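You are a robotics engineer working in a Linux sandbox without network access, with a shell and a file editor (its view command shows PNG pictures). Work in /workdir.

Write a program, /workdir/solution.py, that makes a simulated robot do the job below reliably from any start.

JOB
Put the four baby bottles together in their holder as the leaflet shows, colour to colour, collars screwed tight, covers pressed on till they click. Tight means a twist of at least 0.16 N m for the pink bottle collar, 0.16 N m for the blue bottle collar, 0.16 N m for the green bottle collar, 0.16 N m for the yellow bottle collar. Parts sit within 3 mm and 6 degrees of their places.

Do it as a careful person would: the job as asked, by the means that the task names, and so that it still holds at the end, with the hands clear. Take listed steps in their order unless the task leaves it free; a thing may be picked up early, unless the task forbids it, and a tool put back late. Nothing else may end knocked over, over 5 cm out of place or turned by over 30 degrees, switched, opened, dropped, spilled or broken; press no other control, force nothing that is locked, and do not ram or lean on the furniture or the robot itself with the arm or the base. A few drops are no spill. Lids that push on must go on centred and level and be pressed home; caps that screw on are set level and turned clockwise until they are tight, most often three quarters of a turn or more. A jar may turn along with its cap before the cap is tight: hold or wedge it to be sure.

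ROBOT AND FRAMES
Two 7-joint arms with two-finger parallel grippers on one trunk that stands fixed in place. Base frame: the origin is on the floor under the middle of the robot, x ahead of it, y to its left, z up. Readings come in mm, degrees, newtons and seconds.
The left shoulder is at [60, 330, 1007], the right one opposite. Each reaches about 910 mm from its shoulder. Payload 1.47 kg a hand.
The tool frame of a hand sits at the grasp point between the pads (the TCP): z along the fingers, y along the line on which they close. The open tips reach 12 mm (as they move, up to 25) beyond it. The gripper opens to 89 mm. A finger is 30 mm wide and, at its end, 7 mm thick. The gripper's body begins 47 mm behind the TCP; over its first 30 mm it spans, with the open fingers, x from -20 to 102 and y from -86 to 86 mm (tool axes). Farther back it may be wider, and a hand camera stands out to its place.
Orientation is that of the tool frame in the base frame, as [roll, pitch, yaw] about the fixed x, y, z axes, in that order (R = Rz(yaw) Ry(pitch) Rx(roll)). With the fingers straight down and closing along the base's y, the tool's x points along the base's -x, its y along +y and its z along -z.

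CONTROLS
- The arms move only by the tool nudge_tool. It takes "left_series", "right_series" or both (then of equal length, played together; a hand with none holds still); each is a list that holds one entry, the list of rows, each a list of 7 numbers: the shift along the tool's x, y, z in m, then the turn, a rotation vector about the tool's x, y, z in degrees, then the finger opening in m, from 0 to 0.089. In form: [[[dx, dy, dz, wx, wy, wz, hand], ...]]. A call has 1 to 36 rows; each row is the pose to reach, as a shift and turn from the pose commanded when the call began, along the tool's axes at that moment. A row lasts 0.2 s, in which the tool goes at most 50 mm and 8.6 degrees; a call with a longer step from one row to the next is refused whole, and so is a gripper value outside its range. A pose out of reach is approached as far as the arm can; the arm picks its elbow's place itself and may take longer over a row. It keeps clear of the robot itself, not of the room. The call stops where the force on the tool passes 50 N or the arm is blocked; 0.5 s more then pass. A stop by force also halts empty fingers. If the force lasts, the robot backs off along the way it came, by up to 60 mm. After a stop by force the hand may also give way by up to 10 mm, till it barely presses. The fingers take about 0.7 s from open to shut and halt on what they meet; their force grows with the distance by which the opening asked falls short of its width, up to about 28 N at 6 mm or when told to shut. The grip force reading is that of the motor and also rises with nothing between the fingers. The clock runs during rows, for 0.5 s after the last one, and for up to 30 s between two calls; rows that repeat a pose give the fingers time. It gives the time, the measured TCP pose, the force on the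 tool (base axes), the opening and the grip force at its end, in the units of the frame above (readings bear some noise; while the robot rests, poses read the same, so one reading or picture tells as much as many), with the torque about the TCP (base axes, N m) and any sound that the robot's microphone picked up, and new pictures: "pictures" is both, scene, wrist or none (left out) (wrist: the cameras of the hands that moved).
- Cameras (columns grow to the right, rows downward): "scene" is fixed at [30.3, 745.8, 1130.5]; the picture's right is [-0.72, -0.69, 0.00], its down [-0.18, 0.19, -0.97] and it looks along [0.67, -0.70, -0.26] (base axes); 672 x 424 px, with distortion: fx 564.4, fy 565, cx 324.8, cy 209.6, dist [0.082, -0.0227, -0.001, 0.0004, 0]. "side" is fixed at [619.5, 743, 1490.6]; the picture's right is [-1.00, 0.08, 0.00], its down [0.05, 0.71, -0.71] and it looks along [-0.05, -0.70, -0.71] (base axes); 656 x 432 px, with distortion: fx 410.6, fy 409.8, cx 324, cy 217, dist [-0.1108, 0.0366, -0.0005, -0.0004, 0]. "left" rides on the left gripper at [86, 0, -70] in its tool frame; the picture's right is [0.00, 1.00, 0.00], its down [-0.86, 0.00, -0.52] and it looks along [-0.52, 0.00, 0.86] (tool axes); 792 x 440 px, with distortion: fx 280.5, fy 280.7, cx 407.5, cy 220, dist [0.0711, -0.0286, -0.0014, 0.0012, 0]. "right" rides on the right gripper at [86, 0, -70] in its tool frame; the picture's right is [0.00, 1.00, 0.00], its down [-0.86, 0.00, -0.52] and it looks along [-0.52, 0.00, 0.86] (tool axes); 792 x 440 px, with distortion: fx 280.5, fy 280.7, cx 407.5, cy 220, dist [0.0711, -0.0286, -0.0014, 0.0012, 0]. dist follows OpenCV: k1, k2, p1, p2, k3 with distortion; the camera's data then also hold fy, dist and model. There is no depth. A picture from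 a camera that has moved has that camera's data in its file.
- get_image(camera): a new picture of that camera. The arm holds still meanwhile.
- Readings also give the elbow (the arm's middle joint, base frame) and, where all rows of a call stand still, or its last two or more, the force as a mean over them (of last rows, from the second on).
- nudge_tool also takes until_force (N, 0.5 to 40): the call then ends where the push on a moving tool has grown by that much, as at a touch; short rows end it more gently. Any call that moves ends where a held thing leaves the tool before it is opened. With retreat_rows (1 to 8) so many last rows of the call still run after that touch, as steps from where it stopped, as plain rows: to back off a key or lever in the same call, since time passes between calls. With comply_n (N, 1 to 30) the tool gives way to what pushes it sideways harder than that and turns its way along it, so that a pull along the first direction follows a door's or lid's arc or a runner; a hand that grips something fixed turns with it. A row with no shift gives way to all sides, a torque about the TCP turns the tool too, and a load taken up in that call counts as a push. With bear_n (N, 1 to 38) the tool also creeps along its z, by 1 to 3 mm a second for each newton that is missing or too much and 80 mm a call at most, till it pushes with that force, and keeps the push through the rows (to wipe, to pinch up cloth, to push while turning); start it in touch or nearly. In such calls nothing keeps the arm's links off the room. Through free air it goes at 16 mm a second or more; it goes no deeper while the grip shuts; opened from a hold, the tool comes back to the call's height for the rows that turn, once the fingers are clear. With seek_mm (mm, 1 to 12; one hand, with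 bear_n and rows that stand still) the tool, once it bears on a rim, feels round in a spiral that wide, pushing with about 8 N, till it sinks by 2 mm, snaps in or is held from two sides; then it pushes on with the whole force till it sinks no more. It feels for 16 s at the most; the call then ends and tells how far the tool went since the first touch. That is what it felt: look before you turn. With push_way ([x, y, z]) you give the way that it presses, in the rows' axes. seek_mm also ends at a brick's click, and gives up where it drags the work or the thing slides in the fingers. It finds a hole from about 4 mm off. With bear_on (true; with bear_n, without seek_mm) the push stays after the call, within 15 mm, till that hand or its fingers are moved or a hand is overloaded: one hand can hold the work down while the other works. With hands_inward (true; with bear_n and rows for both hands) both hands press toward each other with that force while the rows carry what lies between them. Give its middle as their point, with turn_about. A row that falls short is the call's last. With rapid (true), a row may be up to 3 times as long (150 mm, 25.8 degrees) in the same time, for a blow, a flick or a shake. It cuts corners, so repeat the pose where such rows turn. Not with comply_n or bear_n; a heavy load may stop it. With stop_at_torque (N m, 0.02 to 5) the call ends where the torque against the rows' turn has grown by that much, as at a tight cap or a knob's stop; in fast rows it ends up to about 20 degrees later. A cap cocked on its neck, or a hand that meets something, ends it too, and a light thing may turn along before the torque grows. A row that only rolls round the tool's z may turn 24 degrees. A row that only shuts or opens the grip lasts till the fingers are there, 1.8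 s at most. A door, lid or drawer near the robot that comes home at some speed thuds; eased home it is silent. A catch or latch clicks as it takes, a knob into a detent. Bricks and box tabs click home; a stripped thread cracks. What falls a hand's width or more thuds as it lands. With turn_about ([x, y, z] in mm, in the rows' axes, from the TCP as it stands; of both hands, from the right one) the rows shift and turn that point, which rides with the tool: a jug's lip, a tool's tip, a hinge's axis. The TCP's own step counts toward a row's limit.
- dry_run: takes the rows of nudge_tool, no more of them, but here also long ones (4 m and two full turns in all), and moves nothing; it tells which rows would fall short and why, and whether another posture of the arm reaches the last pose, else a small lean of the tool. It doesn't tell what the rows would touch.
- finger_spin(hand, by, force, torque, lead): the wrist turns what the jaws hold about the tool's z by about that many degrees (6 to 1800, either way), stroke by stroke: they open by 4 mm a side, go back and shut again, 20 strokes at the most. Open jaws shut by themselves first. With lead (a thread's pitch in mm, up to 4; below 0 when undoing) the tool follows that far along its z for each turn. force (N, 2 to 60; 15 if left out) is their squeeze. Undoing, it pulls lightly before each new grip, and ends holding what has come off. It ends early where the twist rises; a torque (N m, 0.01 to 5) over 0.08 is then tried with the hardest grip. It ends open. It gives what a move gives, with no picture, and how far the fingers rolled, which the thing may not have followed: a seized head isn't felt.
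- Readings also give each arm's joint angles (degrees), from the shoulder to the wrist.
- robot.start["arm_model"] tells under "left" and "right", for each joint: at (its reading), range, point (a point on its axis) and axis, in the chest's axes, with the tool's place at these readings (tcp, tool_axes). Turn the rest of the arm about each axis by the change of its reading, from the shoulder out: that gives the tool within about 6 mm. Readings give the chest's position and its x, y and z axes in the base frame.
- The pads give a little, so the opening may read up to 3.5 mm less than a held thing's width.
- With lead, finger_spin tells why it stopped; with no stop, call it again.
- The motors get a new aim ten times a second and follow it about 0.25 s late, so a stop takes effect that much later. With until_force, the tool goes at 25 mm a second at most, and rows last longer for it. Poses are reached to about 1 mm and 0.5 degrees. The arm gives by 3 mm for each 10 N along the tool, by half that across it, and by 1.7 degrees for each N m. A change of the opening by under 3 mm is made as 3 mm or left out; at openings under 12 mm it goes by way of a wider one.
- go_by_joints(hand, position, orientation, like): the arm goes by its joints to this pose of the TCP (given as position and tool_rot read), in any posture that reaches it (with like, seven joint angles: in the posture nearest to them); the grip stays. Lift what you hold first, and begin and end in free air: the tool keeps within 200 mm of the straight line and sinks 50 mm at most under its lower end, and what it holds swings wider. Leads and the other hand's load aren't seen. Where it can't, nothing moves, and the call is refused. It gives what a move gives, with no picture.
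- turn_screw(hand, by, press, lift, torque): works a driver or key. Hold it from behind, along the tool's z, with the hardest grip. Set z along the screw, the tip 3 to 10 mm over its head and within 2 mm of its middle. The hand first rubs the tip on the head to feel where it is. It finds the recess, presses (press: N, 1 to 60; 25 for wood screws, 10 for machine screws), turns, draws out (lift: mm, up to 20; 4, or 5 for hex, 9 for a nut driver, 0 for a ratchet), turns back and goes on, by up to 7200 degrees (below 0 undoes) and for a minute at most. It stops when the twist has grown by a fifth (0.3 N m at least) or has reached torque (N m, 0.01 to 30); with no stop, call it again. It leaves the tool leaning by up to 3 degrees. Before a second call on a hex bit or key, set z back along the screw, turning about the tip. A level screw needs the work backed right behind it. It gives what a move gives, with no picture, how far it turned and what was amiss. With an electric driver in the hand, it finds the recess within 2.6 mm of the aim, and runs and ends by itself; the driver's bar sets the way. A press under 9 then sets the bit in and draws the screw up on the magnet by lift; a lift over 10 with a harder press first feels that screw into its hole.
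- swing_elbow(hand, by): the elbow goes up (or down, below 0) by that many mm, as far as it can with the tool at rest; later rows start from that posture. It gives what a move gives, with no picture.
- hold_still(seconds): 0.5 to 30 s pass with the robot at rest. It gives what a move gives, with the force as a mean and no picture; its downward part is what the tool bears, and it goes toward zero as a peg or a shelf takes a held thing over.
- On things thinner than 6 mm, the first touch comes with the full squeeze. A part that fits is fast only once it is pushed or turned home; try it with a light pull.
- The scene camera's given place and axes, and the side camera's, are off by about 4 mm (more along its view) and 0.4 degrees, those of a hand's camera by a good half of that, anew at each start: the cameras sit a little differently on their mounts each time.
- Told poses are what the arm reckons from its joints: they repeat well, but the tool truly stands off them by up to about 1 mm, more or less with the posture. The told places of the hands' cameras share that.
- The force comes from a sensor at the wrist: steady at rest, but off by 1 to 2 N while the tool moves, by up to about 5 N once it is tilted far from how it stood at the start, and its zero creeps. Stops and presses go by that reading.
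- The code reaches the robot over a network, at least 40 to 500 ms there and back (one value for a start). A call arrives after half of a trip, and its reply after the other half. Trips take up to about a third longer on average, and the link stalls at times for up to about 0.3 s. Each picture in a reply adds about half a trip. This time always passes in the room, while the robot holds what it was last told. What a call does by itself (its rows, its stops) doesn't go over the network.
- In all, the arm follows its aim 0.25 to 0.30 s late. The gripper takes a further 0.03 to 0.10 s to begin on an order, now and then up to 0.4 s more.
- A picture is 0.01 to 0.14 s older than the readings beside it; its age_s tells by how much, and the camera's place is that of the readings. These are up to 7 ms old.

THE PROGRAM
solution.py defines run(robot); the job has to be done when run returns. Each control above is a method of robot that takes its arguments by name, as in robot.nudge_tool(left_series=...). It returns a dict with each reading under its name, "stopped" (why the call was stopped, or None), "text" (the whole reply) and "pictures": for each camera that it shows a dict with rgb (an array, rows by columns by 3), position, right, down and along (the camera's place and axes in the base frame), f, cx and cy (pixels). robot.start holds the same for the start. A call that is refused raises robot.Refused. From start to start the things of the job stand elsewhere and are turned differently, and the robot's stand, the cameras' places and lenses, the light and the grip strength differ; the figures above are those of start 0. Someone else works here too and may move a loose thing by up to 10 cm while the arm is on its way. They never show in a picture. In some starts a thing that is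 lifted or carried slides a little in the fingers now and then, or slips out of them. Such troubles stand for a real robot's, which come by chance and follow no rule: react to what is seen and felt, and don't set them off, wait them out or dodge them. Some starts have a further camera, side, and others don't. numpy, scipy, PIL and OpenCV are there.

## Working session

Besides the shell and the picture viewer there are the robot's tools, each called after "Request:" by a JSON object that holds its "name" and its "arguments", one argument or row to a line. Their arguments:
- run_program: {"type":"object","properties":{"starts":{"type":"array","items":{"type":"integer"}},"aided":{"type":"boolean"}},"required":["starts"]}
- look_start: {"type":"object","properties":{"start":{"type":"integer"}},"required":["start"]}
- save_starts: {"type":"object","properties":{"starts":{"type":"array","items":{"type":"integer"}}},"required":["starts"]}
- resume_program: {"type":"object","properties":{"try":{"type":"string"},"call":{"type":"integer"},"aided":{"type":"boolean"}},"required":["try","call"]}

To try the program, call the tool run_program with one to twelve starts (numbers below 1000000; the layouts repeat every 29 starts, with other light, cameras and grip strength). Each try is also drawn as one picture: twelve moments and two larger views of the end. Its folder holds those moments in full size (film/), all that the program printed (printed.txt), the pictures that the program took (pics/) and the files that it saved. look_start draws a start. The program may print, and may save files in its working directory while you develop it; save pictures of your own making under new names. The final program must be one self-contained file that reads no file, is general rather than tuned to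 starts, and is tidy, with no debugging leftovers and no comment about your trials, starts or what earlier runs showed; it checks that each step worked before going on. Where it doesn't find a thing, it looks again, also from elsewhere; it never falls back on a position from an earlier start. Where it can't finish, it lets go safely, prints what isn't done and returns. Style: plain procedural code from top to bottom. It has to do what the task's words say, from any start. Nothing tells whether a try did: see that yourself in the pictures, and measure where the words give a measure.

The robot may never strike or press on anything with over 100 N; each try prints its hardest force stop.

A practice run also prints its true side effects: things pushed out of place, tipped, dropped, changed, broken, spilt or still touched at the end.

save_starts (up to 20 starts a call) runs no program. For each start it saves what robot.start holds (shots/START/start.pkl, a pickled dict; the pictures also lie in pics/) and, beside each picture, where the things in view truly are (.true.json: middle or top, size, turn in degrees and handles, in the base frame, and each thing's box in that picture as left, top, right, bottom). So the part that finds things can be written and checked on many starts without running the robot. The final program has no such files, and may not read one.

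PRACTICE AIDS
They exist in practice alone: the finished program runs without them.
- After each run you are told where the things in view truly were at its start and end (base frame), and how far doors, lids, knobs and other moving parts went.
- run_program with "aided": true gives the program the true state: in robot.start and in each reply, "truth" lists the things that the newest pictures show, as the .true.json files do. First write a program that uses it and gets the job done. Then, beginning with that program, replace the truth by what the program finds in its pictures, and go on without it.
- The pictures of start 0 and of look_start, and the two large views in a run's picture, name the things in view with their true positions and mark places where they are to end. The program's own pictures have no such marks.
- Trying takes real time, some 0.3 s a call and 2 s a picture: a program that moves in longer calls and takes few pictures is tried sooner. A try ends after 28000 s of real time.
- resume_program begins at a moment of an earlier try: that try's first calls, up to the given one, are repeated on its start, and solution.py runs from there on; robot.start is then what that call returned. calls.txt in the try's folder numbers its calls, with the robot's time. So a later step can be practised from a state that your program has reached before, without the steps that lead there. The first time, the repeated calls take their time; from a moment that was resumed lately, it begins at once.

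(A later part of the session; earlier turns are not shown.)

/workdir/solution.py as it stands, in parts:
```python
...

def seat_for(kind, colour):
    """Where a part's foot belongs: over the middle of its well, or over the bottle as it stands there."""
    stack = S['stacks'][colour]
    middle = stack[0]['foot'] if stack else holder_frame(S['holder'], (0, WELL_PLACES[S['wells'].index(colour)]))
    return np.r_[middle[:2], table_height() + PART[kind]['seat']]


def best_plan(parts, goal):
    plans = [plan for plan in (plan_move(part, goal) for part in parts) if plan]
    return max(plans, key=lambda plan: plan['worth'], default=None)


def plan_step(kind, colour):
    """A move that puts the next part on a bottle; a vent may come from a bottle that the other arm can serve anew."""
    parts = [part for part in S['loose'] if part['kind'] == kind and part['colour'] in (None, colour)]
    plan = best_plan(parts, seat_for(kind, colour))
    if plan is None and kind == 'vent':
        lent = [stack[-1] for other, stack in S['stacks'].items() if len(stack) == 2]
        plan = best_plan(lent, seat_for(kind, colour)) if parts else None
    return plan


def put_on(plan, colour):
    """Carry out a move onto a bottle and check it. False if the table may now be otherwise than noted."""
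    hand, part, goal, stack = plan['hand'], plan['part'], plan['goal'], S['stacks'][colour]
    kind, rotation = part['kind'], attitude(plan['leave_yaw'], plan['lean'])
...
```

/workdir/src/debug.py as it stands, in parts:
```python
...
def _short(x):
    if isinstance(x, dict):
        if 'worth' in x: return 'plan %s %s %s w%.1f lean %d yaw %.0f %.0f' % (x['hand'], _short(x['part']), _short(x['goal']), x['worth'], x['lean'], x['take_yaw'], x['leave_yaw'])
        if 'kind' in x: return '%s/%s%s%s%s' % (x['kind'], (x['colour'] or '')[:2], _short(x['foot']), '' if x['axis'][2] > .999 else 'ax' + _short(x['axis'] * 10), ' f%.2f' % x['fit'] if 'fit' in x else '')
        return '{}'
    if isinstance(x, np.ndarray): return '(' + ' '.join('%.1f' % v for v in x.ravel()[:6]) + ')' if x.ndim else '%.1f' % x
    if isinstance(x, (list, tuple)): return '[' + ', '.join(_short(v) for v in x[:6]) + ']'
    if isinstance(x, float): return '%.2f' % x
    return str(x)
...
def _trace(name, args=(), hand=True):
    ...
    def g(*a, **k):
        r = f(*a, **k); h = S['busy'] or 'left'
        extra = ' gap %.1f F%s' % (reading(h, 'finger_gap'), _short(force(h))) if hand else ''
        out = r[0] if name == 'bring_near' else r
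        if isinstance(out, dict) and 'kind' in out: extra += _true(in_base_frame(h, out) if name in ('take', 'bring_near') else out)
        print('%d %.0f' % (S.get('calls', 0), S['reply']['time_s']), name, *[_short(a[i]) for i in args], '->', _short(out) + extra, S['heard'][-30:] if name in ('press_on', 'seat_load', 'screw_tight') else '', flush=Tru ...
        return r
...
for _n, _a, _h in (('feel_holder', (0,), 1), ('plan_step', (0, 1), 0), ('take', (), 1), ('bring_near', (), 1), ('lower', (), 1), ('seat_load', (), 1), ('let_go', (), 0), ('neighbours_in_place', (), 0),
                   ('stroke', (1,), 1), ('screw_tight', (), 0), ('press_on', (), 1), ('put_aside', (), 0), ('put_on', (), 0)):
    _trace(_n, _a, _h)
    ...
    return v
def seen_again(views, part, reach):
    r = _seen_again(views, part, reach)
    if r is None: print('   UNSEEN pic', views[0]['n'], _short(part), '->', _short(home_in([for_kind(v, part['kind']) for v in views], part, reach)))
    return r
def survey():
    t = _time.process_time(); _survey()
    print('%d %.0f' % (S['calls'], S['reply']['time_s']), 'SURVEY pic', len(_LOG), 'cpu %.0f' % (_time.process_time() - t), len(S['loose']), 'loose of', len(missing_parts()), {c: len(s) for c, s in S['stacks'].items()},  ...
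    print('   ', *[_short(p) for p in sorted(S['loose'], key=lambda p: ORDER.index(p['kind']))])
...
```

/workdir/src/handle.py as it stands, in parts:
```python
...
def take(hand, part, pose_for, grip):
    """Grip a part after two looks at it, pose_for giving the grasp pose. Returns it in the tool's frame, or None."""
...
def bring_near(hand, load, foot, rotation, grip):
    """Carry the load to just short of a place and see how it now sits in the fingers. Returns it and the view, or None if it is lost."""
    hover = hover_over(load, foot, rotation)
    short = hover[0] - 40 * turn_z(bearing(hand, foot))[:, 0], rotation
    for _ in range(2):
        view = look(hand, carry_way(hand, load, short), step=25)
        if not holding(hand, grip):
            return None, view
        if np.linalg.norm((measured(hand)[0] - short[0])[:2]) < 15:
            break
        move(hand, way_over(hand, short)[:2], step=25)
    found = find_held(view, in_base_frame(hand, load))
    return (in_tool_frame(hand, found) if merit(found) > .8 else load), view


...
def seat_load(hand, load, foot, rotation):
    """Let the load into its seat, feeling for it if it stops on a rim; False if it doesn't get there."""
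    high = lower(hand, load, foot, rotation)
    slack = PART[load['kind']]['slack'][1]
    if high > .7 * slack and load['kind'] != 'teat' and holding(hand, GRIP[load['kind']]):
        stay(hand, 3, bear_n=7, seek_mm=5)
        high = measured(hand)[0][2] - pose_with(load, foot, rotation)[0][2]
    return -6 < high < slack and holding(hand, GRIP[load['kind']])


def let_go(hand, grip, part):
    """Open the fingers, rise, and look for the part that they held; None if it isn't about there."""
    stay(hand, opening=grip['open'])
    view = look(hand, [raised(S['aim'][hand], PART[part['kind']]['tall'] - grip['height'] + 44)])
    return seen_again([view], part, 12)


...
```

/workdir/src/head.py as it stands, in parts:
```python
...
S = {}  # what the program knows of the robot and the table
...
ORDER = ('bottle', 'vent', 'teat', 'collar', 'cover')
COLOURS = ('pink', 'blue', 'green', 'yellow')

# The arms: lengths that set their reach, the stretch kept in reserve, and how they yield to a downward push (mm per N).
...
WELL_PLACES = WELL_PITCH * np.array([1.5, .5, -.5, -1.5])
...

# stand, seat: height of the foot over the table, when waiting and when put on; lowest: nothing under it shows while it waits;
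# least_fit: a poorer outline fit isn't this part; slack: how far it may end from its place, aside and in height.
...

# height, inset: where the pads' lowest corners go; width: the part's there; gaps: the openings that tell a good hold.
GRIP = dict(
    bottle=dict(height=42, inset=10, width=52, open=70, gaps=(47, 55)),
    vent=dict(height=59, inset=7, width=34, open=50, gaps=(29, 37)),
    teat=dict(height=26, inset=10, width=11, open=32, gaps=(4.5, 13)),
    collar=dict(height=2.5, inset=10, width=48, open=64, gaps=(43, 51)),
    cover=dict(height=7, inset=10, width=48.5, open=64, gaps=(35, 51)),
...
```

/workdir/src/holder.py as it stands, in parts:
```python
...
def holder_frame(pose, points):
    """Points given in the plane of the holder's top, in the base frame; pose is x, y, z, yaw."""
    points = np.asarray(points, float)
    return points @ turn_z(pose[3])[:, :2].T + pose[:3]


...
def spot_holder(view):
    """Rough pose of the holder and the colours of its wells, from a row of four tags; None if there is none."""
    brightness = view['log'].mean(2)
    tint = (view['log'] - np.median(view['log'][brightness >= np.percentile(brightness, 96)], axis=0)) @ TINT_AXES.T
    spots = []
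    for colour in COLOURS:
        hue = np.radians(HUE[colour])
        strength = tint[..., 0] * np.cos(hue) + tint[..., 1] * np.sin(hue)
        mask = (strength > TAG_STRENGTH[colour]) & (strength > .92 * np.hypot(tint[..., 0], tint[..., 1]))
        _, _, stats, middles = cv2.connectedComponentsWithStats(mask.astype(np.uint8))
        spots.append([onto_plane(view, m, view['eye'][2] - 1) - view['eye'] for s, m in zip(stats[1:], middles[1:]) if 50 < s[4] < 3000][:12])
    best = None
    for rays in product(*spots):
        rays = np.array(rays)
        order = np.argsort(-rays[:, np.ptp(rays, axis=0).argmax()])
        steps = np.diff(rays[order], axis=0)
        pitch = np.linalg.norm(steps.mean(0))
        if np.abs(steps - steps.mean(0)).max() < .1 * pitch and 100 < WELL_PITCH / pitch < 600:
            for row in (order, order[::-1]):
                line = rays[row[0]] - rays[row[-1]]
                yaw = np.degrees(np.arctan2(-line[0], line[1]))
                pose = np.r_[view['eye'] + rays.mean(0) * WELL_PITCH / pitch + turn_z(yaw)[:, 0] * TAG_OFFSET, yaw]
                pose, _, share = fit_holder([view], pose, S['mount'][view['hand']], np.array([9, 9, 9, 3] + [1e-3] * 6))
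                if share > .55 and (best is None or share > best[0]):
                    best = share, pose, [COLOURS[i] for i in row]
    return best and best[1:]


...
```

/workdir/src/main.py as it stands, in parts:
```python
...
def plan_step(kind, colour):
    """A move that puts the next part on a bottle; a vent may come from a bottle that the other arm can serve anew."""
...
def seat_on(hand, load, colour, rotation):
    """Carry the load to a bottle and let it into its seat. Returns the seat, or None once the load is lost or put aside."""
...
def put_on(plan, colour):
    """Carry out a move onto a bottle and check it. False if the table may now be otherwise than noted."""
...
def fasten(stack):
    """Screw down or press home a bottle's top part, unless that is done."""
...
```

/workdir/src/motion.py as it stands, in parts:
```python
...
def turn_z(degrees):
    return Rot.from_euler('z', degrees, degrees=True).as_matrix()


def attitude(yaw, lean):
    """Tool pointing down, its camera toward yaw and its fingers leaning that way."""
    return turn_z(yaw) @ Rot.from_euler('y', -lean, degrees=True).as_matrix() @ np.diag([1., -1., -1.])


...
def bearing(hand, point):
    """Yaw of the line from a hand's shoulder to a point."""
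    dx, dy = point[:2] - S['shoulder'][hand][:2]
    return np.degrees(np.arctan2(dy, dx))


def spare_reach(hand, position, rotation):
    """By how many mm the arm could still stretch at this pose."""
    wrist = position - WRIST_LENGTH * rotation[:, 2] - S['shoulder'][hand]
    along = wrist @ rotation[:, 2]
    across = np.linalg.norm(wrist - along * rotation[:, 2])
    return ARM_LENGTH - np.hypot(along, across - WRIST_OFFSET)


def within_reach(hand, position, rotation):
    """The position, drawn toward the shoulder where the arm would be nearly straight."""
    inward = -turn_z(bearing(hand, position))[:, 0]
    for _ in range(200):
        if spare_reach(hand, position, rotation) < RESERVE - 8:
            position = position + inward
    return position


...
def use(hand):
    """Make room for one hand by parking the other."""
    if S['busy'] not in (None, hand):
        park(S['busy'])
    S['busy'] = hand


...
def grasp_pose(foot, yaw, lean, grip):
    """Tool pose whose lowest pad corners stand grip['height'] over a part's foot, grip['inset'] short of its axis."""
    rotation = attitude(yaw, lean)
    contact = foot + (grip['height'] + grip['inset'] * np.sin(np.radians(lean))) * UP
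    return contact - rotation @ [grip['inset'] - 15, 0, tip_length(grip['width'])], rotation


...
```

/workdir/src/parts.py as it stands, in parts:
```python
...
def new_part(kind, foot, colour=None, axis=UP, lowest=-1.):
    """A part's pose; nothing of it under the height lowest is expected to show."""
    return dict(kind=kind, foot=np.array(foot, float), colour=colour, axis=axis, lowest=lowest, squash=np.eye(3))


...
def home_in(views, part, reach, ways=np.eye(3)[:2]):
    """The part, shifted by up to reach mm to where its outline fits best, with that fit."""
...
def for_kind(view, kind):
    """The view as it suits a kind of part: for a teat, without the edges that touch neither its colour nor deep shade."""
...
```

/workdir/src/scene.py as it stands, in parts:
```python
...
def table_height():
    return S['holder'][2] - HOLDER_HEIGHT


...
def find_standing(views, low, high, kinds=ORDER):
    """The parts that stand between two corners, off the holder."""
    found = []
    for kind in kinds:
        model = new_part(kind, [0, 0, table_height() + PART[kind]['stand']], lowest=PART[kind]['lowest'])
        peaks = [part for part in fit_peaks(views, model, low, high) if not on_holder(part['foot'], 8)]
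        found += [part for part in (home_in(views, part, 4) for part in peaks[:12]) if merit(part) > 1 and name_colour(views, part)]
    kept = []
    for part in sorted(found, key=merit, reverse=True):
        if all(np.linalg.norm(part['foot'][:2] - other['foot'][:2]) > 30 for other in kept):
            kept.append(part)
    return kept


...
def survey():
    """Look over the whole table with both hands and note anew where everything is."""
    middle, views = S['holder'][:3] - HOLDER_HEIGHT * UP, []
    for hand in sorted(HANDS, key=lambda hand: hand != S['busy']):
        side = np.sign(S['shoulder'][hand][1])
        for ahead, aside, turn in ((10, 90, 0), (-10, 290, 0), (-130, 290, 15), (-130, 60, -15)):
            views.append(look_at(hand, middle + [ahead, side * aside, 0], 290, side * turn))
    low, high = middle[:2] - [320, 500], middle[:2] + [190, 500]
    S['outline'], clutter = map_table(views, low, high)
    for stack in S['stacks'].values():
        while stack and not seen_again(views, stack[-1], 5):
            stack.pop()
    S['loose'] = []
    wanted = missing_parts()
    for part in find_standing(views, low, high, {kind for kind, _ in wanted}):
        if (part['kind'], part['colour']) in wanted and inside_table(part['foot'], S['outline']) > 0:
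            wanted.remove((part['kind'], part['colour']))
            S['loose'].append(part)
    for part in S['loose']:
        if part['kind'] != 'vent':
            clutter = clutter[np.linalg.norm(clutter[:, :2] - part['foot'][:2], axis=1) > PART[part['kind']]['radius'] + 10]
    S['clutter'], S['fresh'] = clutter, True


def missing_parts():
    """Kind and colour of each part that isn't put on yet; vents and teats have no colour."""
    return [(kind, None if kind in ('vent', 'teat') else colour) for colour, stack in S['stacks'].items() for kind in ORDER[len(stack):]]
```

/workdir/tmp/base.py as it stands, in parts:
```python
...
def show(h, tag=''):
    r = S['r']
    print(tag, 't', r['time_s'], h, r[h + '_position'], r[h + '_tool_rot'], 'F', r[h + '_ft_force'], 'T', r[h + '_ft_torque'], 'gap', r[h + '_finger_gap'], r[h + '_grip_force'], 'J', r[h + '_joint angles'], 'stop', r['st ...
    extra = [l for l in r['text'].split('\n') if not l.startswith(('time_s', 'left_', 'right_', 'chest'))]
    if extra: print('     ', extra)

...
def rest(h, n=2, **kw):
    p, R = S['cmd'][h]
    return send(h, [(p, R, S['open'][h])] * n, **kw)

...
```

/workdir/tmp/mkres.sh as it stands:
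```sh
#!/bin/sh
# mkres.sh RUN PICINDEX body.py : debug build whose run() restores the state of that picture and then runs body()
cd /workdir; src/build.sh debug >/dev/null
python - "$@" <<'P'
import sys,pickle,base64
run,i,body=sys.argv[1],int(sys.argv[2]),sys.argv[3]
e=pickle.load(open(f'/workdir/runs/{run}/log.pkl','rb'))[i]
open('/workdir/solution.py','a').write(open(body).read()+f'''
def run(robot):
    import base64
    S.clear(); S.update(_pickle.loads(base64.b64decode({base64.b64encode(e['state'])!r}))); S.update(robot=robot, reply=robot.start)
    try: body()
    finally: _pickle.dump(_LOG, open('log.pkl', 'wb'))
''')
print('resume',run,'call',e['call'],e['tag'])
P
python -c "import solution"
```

```bash
cd /workdir && python - <<'E'
s=open('src/motion.py').read()
s=s.replace('''def spare_reach(''','''def outward(hand, point):
    return turn_z(bearing(hand, point))[:, 0]


def spare_reach(''',1)
s=s.replace("inward = -turn_z(bearing(hand, position))[:, 0]","inward = -outward(hand, position)")
open('src/motion.py','w').write(s)
s=open('src/handle.py').read()
s=s.replace("40 * turn_z(bearing(hand, foot))[:, 0]","40 * outward(hand, foot)")
open('src/handle.py','w').write(s)
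s=open('src/scene.py').read()
s=s.replace('''def seen_again(views, part, reach):
    """The part where the views show it, within reach mm of where it was; None if it isn't there."""
    found = home_in([for_kind(view, part['kind']) for view in views], part, reach)
''','''def seen_again(views, part, reach):
    """The part where the views show it, within reach mm of where it was; None if it isn't there. One view can't tell its height."""
    found = home_in([for_kind(view, part['kind']) for view in views], part, reach, np.eye(3)[:min(len(views) + 1, 3)])
''')
s=s.replace('''def survey():''','''def seat_for(kind, colour):
    """Where a part's foot belongs: over the middle of its well, or over the bottle as it stands there."""
    stack = S['stacks'][colour]
    middle = holder_frame(S['holder'], (0, WELL_PLACES[S['wells'].index(colour)]))
    if stack:
        middle = stack[ORDER.index('collar') if len(stack) > 3 else 0]['foot']
    return np.r_[middle[:2], table_height() + PART[kind]['seat']]


def seated_part(kind, colour):
    return new_part(kind, seat_for(kind, colour), None if kind in PLAIN else colour, lowest=PART[kind]['sunk'])


def read_stack(views, colour):
    """Bring the note of a bottle's parts in line with the topmost one that the views show."""
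    stack = S['stacks'][colour]
    for level in range(min(len(stack) + 1, len(ORDER)), 0, -1):
        found = seen_again(views, seated_part(ORDER[level - 1], colour), 6)
        if found:
            stack[:] = (stack + [found])[:level]
            return
    stack.clear()


def survey():''')
s=s.replace('''    for stack in S['stacks'].values():
        while stack and not seen_again(views, stack[-1], 5):
            stack.pop()
''','''    for colour in COLOURS:
        read_stack(views, colour)
''')
s=s.replace("None if kind in ('vent', 'teat') else colour","None if kind in PLAIN else colour").replace("""isn't put on yet; vents and teats have no colour.\"\"\"""","""isn't put on yet.\"\"\"""")
s=s.replace("lowest=PART[kind]['lowest'])","lowest=PART[kind]['hidden'])")
open('src/scene.py','w').write(s)
s=open('src/head.py').read()
a=s.index("# stand, seat:"); b=s.index("# height, inset")
s=s[:a]+'''# stand, seat: height of the foot over the table, when waiting and when put on; hidden, sunk: how much of it doesn't show then;
# least_fit: a poorer outline fit isn't this part; slack: how far over its seat it may come to rest.
PART = dict(
    bottle=dict(radius=26, tall=98, stand=0, seat=5, hidden=-1, sunk=25, least_fit=.5, slack=6, soft=False),
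    vent=dict(radius=17, tall=67, stand=10.5, seat=45, hidden=57, sunk=57, least_fit=.6, slack=4, soft=False),
    teat=dict(radius=17, tall=40, stand=0, seat=108, hidden=-1, sunk=2, least_fit=.45, slack=5, soft=True),
    collar=dict(radius=24, tall=24, stand=0, seat=97.5, hidden=-1, sunk=-1, least_fit=.68, slack=2.8, soft=False),
    cover=dict(radius=24.5, tall=45, stand=0, seat=112, hidden=-1, sunk=-1, least_fit=.56, slack=4, soft=True))

'''+s[b:]
s=s.replace("COLOURS = ('pink', 'blue', 'green', 'yellow')","COLOURS = ('pink', 'blue', 'green', 'yellow')\nPLAIN = ('vent', 'teat')  # alike for all bottles")
open('src/head.py','w').write(s)
s=open('src/handle.py').read()
s=s.replace("['slack'][1]","['slack']")
open('src/handle.py','w').write(s)
s=open('src/debug.py').read()
s=s.replace("('press_on', (), 1)","('press', (3,), 1), ('press_top', (), 1)").replace("('press_on', 'seat_load'","('press', 'seat_load'")
s=s.replace("    if r is None: print('   UNSEEN","    if r is None and len(views) == 1: print('   UNSEEN")
s=s.replace("'(' + ' '.join('%.1f' % v for v in x.ravel()[:6])","'(' + ' '.join(('%.2f' if np.abs(x).max() < .6 else '%.1f') % v for v in x.ravel()[:6])")
open('src/debug.py','w').write(s)
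E
cat > tmp/b2.py <<'E'

def body():
    stack = S['stacks']['pink']
    stack.append(dict(seated_part('collar', 'pink'), foot=np.array([752.4, 221.8, 838.6])))
    fasten(stack)
    plan = plan_step('cover', 'pink'); hand = plan['hand']; grip = GRIP['cover']; use(hand)
    load = take(hand, plan['part'], lambda found: grasp_pose(found['foot'], plan['take_yaw'], plan['lean'], grip), grip)
    seat = seat_on(hand, load, 'pink', attitude(plan['leave_yaw'], plan['lean']))
    stack.append(let_go(hand, grip, seated_part('cover', 'pink')))
    fasten(stack)
    survey()
    for colour in ('yellow',):
        put_on(plan_step('collar', colour), colour); fasten(S['stacks'][colour])
    survey()
E
tmp/mkres.sh 021_start33 67 tmp/b2.py
```

```text
resume 021_start33 call 159 let_go/g
```

Request:
{"name": "resume_program", "arguments": {
  "try": "021_start33",
  "call": 159,
  "aided": true
}}

```text
start 33: the program ran to its end; ended at 870 s after 225 calls; force stops 0; side effects: none; picture: runs/024_start33/film.png
truly, at the start (base frame, mm): pink baby bottle middle [732.0, 299.0, 789.0], turned -75.0 degrees; vent tube middle [734.0, -153.0, 784.0], turned -75.0 degrees; bottle teat middle [649.0, 248.0, 760.0], turned -80.0 degrees; blue baby bottle middle [625.0, 408.0, 789.0], turned -80.0 degrees; vent tube middle [751.0, -216.0, 784.0], turned -75.0 degrees; bottle teat middle [679.0, 173.0, 760.0], turned -109.0 degrees; green baby bottle middle [635.0, 319.0, 789.0], turned -61.0 degrees; vent tube middle [798.0, -135.0, 784.0], turned -75.0 degrees; bottle teat middle [655.0, 71.0, 760.0], turned -69.0 degrees; yellow baby bottle middle [768.0, 401.0, 789.0], turned -69.0 degrees; vent tube middle [815.0, -199.0, 784.0], turned -75.0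 degrees; bottle teat middle [650.0, -8.0, 760.0], turned -79.0 degrees; pink bottle collar middle [588.0, 70.0, 752.0], turned -82.0 degrees; pink teat cover middle [656.0, -116.0, 762.0], turned -73.0 degrees; blue bottle collar middle [548.0, 212.0, 752.0], turned -82.0 degrees; blue teat cover middle [563.0, -122.0, 762.0], turned -88.0 degrees
truly, at the end (base frame, mm): pink baby bottle middle [752.0, 222.0, 794.0], turned 166.0 degrees; vent tube middle [752.0, 222.0, 818.0], turned -148.0 degrees; bottle teat middle [752.0, 144.0, 868.0], turned -87.0 degrees; blue baby bottle middle [752.0, 144.0, 794.0], turned -118.0 degrees; vent tube middle [751.0, -12.0, 818.0], turned -156.0 degrees; bottle teat middle [752.0, 222.0, 868.0], turned 156.0 degrees; green baby bottle middle [752.0, 66.0, 794.0], turned -81.0 degrees; vent tube middle [752.0, 144.0, 819.0], turned -55.0 degrees; bottle teat middle [752.0, 66.0, 868.0], turned -67.0 degrees; yellow baby bottle middle [751.0, -12.0, 794.0], turned 163.0 degrees; vent tube middle [752.0, 66.0, 819.0], turned -55.0 degrees; bottle teat middle [751.0, -11.0, 868.0], turned -180.0 degrees; pink bottle collar middle [752.0, 222.0, 845.0], turned -48.0 degrees; pink teat cover middle [752.0, 222.0, 873.0], turned -46.0 degrees; blue bottle collar middle [548.0, 212.0, 752.0], turned -82.0 degrees; blue teat cover middle [563.0, -122.0, 762.0], turned -88.0 degrees
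3 gap 41.7 F(-4.8 -2.7 29.5) B-102/z794/t1
      tw -0.01 gap 41.7 F(-7.2 -3.8 31.9) B-103/z794/t1
      tw -0.03 gap 41.7 F(-3.9 -1.7 32.0) B-103/z794/t0
307 719 stroke (751.3 -12.2 837.0) -> (-0.01 -0.03 -0.01 -0.03) gap 56.0 F(0.40 0.40 0.00) 
      tw 0.04 gap 41.7 F(-6.5 -2.8 29.7) B-102/z794/t1
      tw 0.01 gap 41.7 F(-5.5 -2.1 29.6) B-103/z794/t1
      tw -0.01 gap 41.7 F(-6.6 -2.5 31.2) B-103/z794/t0
      tw 0.01 gap 41.7 F(-1.8 -0.1 30.3) B-103/z794/t0
318 739 stroke (751.3 -12.2 836.4) -> (0.04 0.01 -0.01 0.01) gap 55.7 F(-0.1 0.7 -0.3) 
      tw 0.03 gap 41.2 F(-6.6 -2.8 30.1) B-102/z794/t0
      tw 0.00 gap 41.2 F(-5.8 -2.4 30.2) B-102/z794/t1
      tw 0.01 gap 41.2 F(-6.5 -1.6 31.5) B-103/z794/t0
      tw 0.01 gap 41.2 F(-3.2 -1.1 30.9) B-103/z794/t0
329 759 stroke (751.3 -12.2 835.7) -> (0.03 0.00 0.01 0.01) gap 55.7 F(0.1 0.7 0.3) 
      tw 0.01 gap 40.9 F(-7.9 -2.8 29.8) B-102/z794/t0
      tw -0.01 gap 40.9 F(-7.4 -2.6 30.5) B-102/z794/t0
      tw -0.01 gap 40.9 F(-7.8 -2.5 31.2) B-102/z794/t0
      tw -0.05 gap 40.9 F(-4.4 -0.8 32.2) B-102/z794/t0
340 778 stroke (751.3 -12.2 834.7) -> (0.01 -0.01 -0.01 -0.05) gap 56.3 F(0.7 0.5 0.1) 
      tw -0.00 gap 40.3 F(-6.2 -3.7 29.6) B-101/z794/t1
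      tw -0.04 gap 40.3 F(-5.7 -2.3 29.8) B-103/z794/t0
      tw 0.00 gap 40.3 F(-4.3 -1.8 31.2) B-103/z794/t0
      tw -0.01 gap 40.3 F(-2.7 -2.0 31.7) B-103/z794/t0
351 800 stroke (751.3 -12.2 833.7) -> (-0.00 -0.04 0.00 -0.01) gap 56.0 F(0.1 0.6 -0.4) 
      tw 0.03 gap 40.9 F(-6.7 -3.4 29.3) B-103/z794/t0
      tw 0.02 gap 40.9 F(-6.6 -2.1 30.0) B-104/z794/t0
      tw 0.01 gap 40.9 F(-5.3 -2.6 31.2) B-104/z794/t0
      tw 0.19 gap 40.9 F(-5.4 -2.7 34.0) B-112/z794/t0
362 820 stroke (751.3 -12.2 833.3) -> (0.03 0.02 0.01 0.19) gap 56.3 F(0.3 0.7 -0.3) 
      tw 0.29 gap 41.2 F(-7.0 -3.4 29.8) B-134/z794/t0
      tw 0.25 gap 41.2 F(-9.1 -3.1 30.8) B-155/z794/t0
      tw 0.31 gap 41.2 F(-8.2 -3.9 32.2) B-175/z794/t0
      tw 0.26 gap 41.2 F(-2.2 -0.8 30.9) B164/z794/t0
373 840 stroke (751.3 -12.2 832.7) -> (0.29 0.25 0.31 0.26) gap 55.7 F(0.20 0.50 0.20) 
375 843 let_go -> collar/ye(751.3 -12.2 833.6) f0.76 
375 843 screw_tight -> True 
384 870 SURVEY pic 26 cpu 9 5 loose of 5 {'pink': 5, 'blue': 3, 'green': 3, 'yellow': 4} holder (751.9 104.8 770.6 -0.0) bias (-1.5 0.1 -1.0)
    collar/gr(557.3 -4.6 741.1) f1.23 collar/bl(548.6 211.9 741.1) f1.20 cover/ye(655.4 -211.7 741.1) f1.12 cover/bl(563.4 -122.4 741.1) f0.99 cover/gr(546.5 -220.1 741.1) f0.91
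```

```bash
cd /workdir; ls -la src tmp | head -80; wc -l src/*.py; cat src/build.sh; tail -40 runs/024_start33/printed.txt
```

```text
src:
total 100
drwxr-xr-x 2 agent agent 4096 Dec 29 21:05 .
drwxr-xr-x 8 agent agent 4096 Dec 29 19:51 ..
-rwxr-xr-x 1 agent agent  277 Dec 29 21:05 build.sh
-rw-r--r-- 1 agent agent 5006 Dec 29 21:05 camera.py
-rw-r--r-- 1 agent agent 4913 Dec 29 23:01 debug.py
-rw-r--r-- 1 agent agent 5297 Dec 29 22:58 fasten.py
-rw-r--r-- 1 agent agent 9013 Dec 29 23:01 handle.py
-rw-r--r-- 1 agent agent 4718 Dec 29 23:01 head.py
-rw-r--r-- 1 agent agent 7273 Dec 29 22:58 holder.py
-rw-r--r-- 1 agent agent 5297 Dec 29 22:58 main.py
-rw-r--r-- 1 agent agent 7076 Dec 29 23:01 motion.py
-rw-r--r-- 1 agent agent 6918 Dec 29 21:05 parts.py
-rw-r--r-- 1 agent agent 8337 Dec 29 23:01 scene.py

tmp:
total 5240
drwxr-xr-x 2 agent agent    4096 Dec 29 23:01 .
drwxr-xr-x 8 agent agent    4096 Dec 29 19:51 ..
-rw-r--r-- 1 agent agent  714363 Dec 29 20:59 a.png
-rw-r--r-- 1 agent agent  701986 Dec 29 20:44 acc.pkl
-rw-r--r-- 1 agent agent   12001 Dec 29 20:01 aided1.py
-rw-r--r-- 1 agent agent 2513341 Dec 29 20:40 b.png
-rw-r--r-- 1 agent agent    1345 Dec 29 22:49 b1.py
-rw-r--r-- 1 agent agent     673 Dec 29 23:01 b2.py
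-rw-r--r-- 1 agent agent    5845 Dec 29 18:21 base.py
-rw-r--r-- 1 agent agent    3623 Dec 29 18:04 cal.py
-rw-r--r-- 1 agent agent     580 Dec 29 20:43 cal_016_start13.pkl
-rw-r--r-- 1 agent agent     580 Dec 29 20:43 cal_017_start11.pkl
-rw-r--r-- 1 agent agent     580 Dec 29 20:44 cal_017_start21.pkl
-rw-r--r-- 1 agent agent     580 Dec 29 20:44 cal_017_start5.pkl
-rw-r--r-- 1 agent agent     580 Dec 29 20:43 cal_017_start8.pkl
-rw-r--r-- 1 agent agent    1886 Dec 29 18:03 cam.py
-rw-r--r-- 1 agent agent     974 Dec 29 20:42 col0.py
-rw-r--r-- 1 agent agent     817 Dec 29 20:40 dat.py
-rw-r--r-- 1 agent agent    3923 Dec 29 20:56 dev.py
-rw-r--r-- 1 agent agent    1649 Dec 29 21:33 dv.py
-rw-r--r-- 1 agent agent    1420 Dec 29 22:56 e1.py
-rw-r--r-- 1 agent agent    2315 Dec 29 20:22 e10.py
-rw-r--r-- 1 agent agent    1076 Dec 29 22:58 e2.py
-rw-r--r-- 1 agent agent    2122 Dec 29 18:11 e3.py
-rw-r--r-- 1 agent agent     659 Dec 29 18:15 e4.py
-rw-r--r-- 1 agent agent     867 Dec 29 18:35 e5.py
-rw-r--r-- 1 agent agent     992 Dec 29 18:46 e6.py
-rw-r--r-- 1 agent agent    1076 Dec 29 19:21 e7.py
-rw-r--r-- 1 agent agent    2215 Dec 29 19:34 e8.py
-rw-r--r-- 1 agent agent    1058 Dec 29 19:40 e9.py
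-rw-r--r-- 1 agent agent     566 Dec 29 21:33 h1.py
-rw-r--r-- 1 agent agent    7173 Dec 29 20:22 head.py
-rw-r--r-- 1 agent agent    1494 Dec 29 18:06 kin.py
-rw-r--r-- 1 agent agent     335 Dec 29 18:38 lg.py
-rw-r--r-- 1 agent agent     878 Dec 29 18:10 m.py
-rwxr-xr-x 1 agent agent     705 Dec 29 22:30 mkres.sh
-rw-r--r-- 1 agent agent     779 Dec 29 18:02 mont.py
-rw-r--r-- 1 agent agent 1214809 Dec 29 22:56 o.png
-rw-r--r-- 1 agent agent     655 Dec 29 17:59 ov.py
-rw-r--r-- 1 agent agent     565 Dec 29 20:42 t1.py
-rw-r--r-- 1 agent agent     736 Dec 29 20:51 t10.py
-rw-r--r-- 1 agent agent    1006 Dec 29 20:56 t11.py
-rw-r--r-- 1 agent agent    1181 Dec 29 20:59 t12.py
-rw-r--r-- 1 agent agent    2010 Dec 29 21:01 t13.py
-rw-r--r-- 1 agent agent     712 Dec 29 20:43 t2.py
-rw-r--r-- 1 agent agent    2200 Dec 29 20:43 t3.py
-rw-r--r-- 1 agent agent    1226 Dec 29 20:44 t4.py
-rw-r--r-- 1 agent agent    1272 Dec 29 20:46 t5.py
-rw-r--r-- 1 agent agent    1311 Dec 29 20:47 t6.py
-rw-r--r-- 1 agent agent    2380 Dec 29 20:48 t7.py
-rw-r--r-- 1 agent agent     879 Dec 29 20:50 t8.py
-rw-r--r-- 1 agent agent    1648 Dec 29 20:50 t9.py
   98 src/camera.py
   70 src/debug.py
  111 src/fasten.py
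  180 src/handle.py
   77 src/head.py
  130 src/holder.py
  112 src/main.py
  162 src/motion.py
  125 src/parts.py
  168 src/scene.py
 1233 total
#!/bin/sh
# build.sh [debug]
cd /workdir/src
out=../solution.py
cat head.py > $out
for f in motion camera holder parts scene handle fasten rescue main "$@"; do [ -f $f.py ] && { echo >> $out; cat $f.py >> $out; }; done
cd .. && python -c "import solution" && wc -l solution.py
296 700 stroke (751.3 -12.2 837.7) -> (-0.02 -0.02 -0.04 -0.03) gap 56.0 F(-0.10 0.20 -0.30) 
      tw -0.01 gap 41.7 F(-6.4 -2.7 29.9) B-102/z794/t1
      tw -0.03 gap 41.7 F(-4.8 -2.7 29.5) B-102/z794/t1
      tw -0.01 gap 41.7 F(-7.2 -3.8 31.9) B-103/z794/t1
      tw -0.03 gap 41.7 F(-3.9 -1.7 32.0) B-103/z794/t0
307 719 stroke (751.3 -12.2 837.0) -> (-0.01 -0.03 -0.01 -0.03) gap 56.0 F(0.40 0.40 0.00) 
      tw 0.04 gap 41.7 F(-6.5 -2.8 29.7) B-102/z794/t1
      tw 0.01 gap 41.7 F(-5.5 -2.1 29.6) B-103/z794/t1
      tw -0.01 gap 41.7 F(-6.6 -2.5 31.2) B-103/z794/t0
      tw 0.01 gap 41.7 F(-1.8 -0.1 30.3) B-103/z794/t0
318 739 stroke (751.3 -12.2 836.4) -> (0.04 0.01 -0.01 0.01) gap 55.7 F(-0.1 0.7 -0.3) 
      tw 0.03 gap 41.2 F(-6.6 -2.8 30.1) B-102/z794/t0
      tw 0.00 gap 41.2 F(-5.8 -2.4 30.2) B-102/z794/t1
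      tw 0.01 gap 41.2 F(-6.5 -1.6 31.5) B-103/z794/t0
      tw 0.01 gap 41.2 F(-3.2 -1.1 30.9) B-103/z794/t0
329 759 stroke (751.3 -12.2 835.7) -> (0.03 0.00 0.01 0.01) gap 55.7 F(0.1 0.7 0.3) 
      tw 0.01 gap 40.9 F(-7.9 -2.8 29.8) B-102/z794/t0
      tw -0.01 gap 40.9 F(-7.4 -2.6 30.5) B-102/z794/t0
      tw -0.01 gap 40.9 F(-7.8 -2.5 31.2) B-102/z794/t0
      tw -0.05 gap 40.9 F(-4.4 -0.8 32.2) B-102/z794/t0
340 778 stroke (751.3 -12.2 834.7) -> (0.01 -0.01 -0.01 -0.05) gap 56.3 F(0.7 0.5 0.1) 
      tw -0.00 gap 40.3 F(-6.2 -3.7 29.6) B-101/z794/t1
      tw -0.04 gap 40.3 F(-5.7 -2.3 29.8) B-103/z794/t0
      tw 0.00 gap 40.3 F(-4.3 -1.8 31.2) B-103/z794/t0
      tw -0.01 gap 40.3 F(-2.7 -2.0 31.7) B-103/z794/t0
351 800 stroke (751.3 -12.2 833.7) -> (-0.00 -0.04 0.00 -0.01) gap 56.0 F(0.1 0.6 -0.4) 
      tw 0.03 gap 40.9 F(-6.7 -3.4 29.3) B-103/z794/t0
      tw 0.02 gap 40.9 F(-6.6 -2.1 30.0) B-104/z794/t0
      tw 0.01 gap 40.9 F(-5.3 -2.6 31.2) B-104/z794/t0
      tw 0.19 gap 40.9 F(-5.4 -2.7 34.0) B-112/z794/t0
362 820 stroke (751.3 -12.2 833.3) -> (0.03 0.02 0.01 0.19) gap 56.3 F(0.3 0.7 -0.3) 
      tw 0.29 gap 41.2 F(-7.0 -3.4 29.8) B-134/z794/t0
      tw 0.25 gap 41.2 F(-9.1 -3.1 30.8) B-155/z794/t0
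      tw 0.31 gap 41.2 F(-8.2 -3.9 32.2) B-175/z794/t0
      tw 0.26 gap 41.2 F(-2.2 -0.8 30.9) B164/z794/t0
373 840 stroke (751.3 -12.2 832.7) -> (0.29 0.25 0.31 0.26) gap 55.7 F(0.20 0.50 0.20) 
375 843 let_go -> collar/ye(751.3 -12.2 833.6) f0.76 
375 843 screw_tight -> True 
384 870 SURVEY pic 26 cpu 9 5 loose of 5 {'pink': 5, 'blue': 3, 'green': 3, 'yellow': 4} holder (751.9 104.8 770.6 -0.0) bias (-1.5 0.1 -1.0)
    collar/gr(557.3 -4.6 741.1) f1.23 collar/bl(548.6 211.9 741.1) f1.20 cover/ye(655.4 -211.7 741.1) f1.12 cover/bl(563.4 -122.4 741.1) f0.99 cover/gr(546.5 -220.1 741.1) f0.91
```

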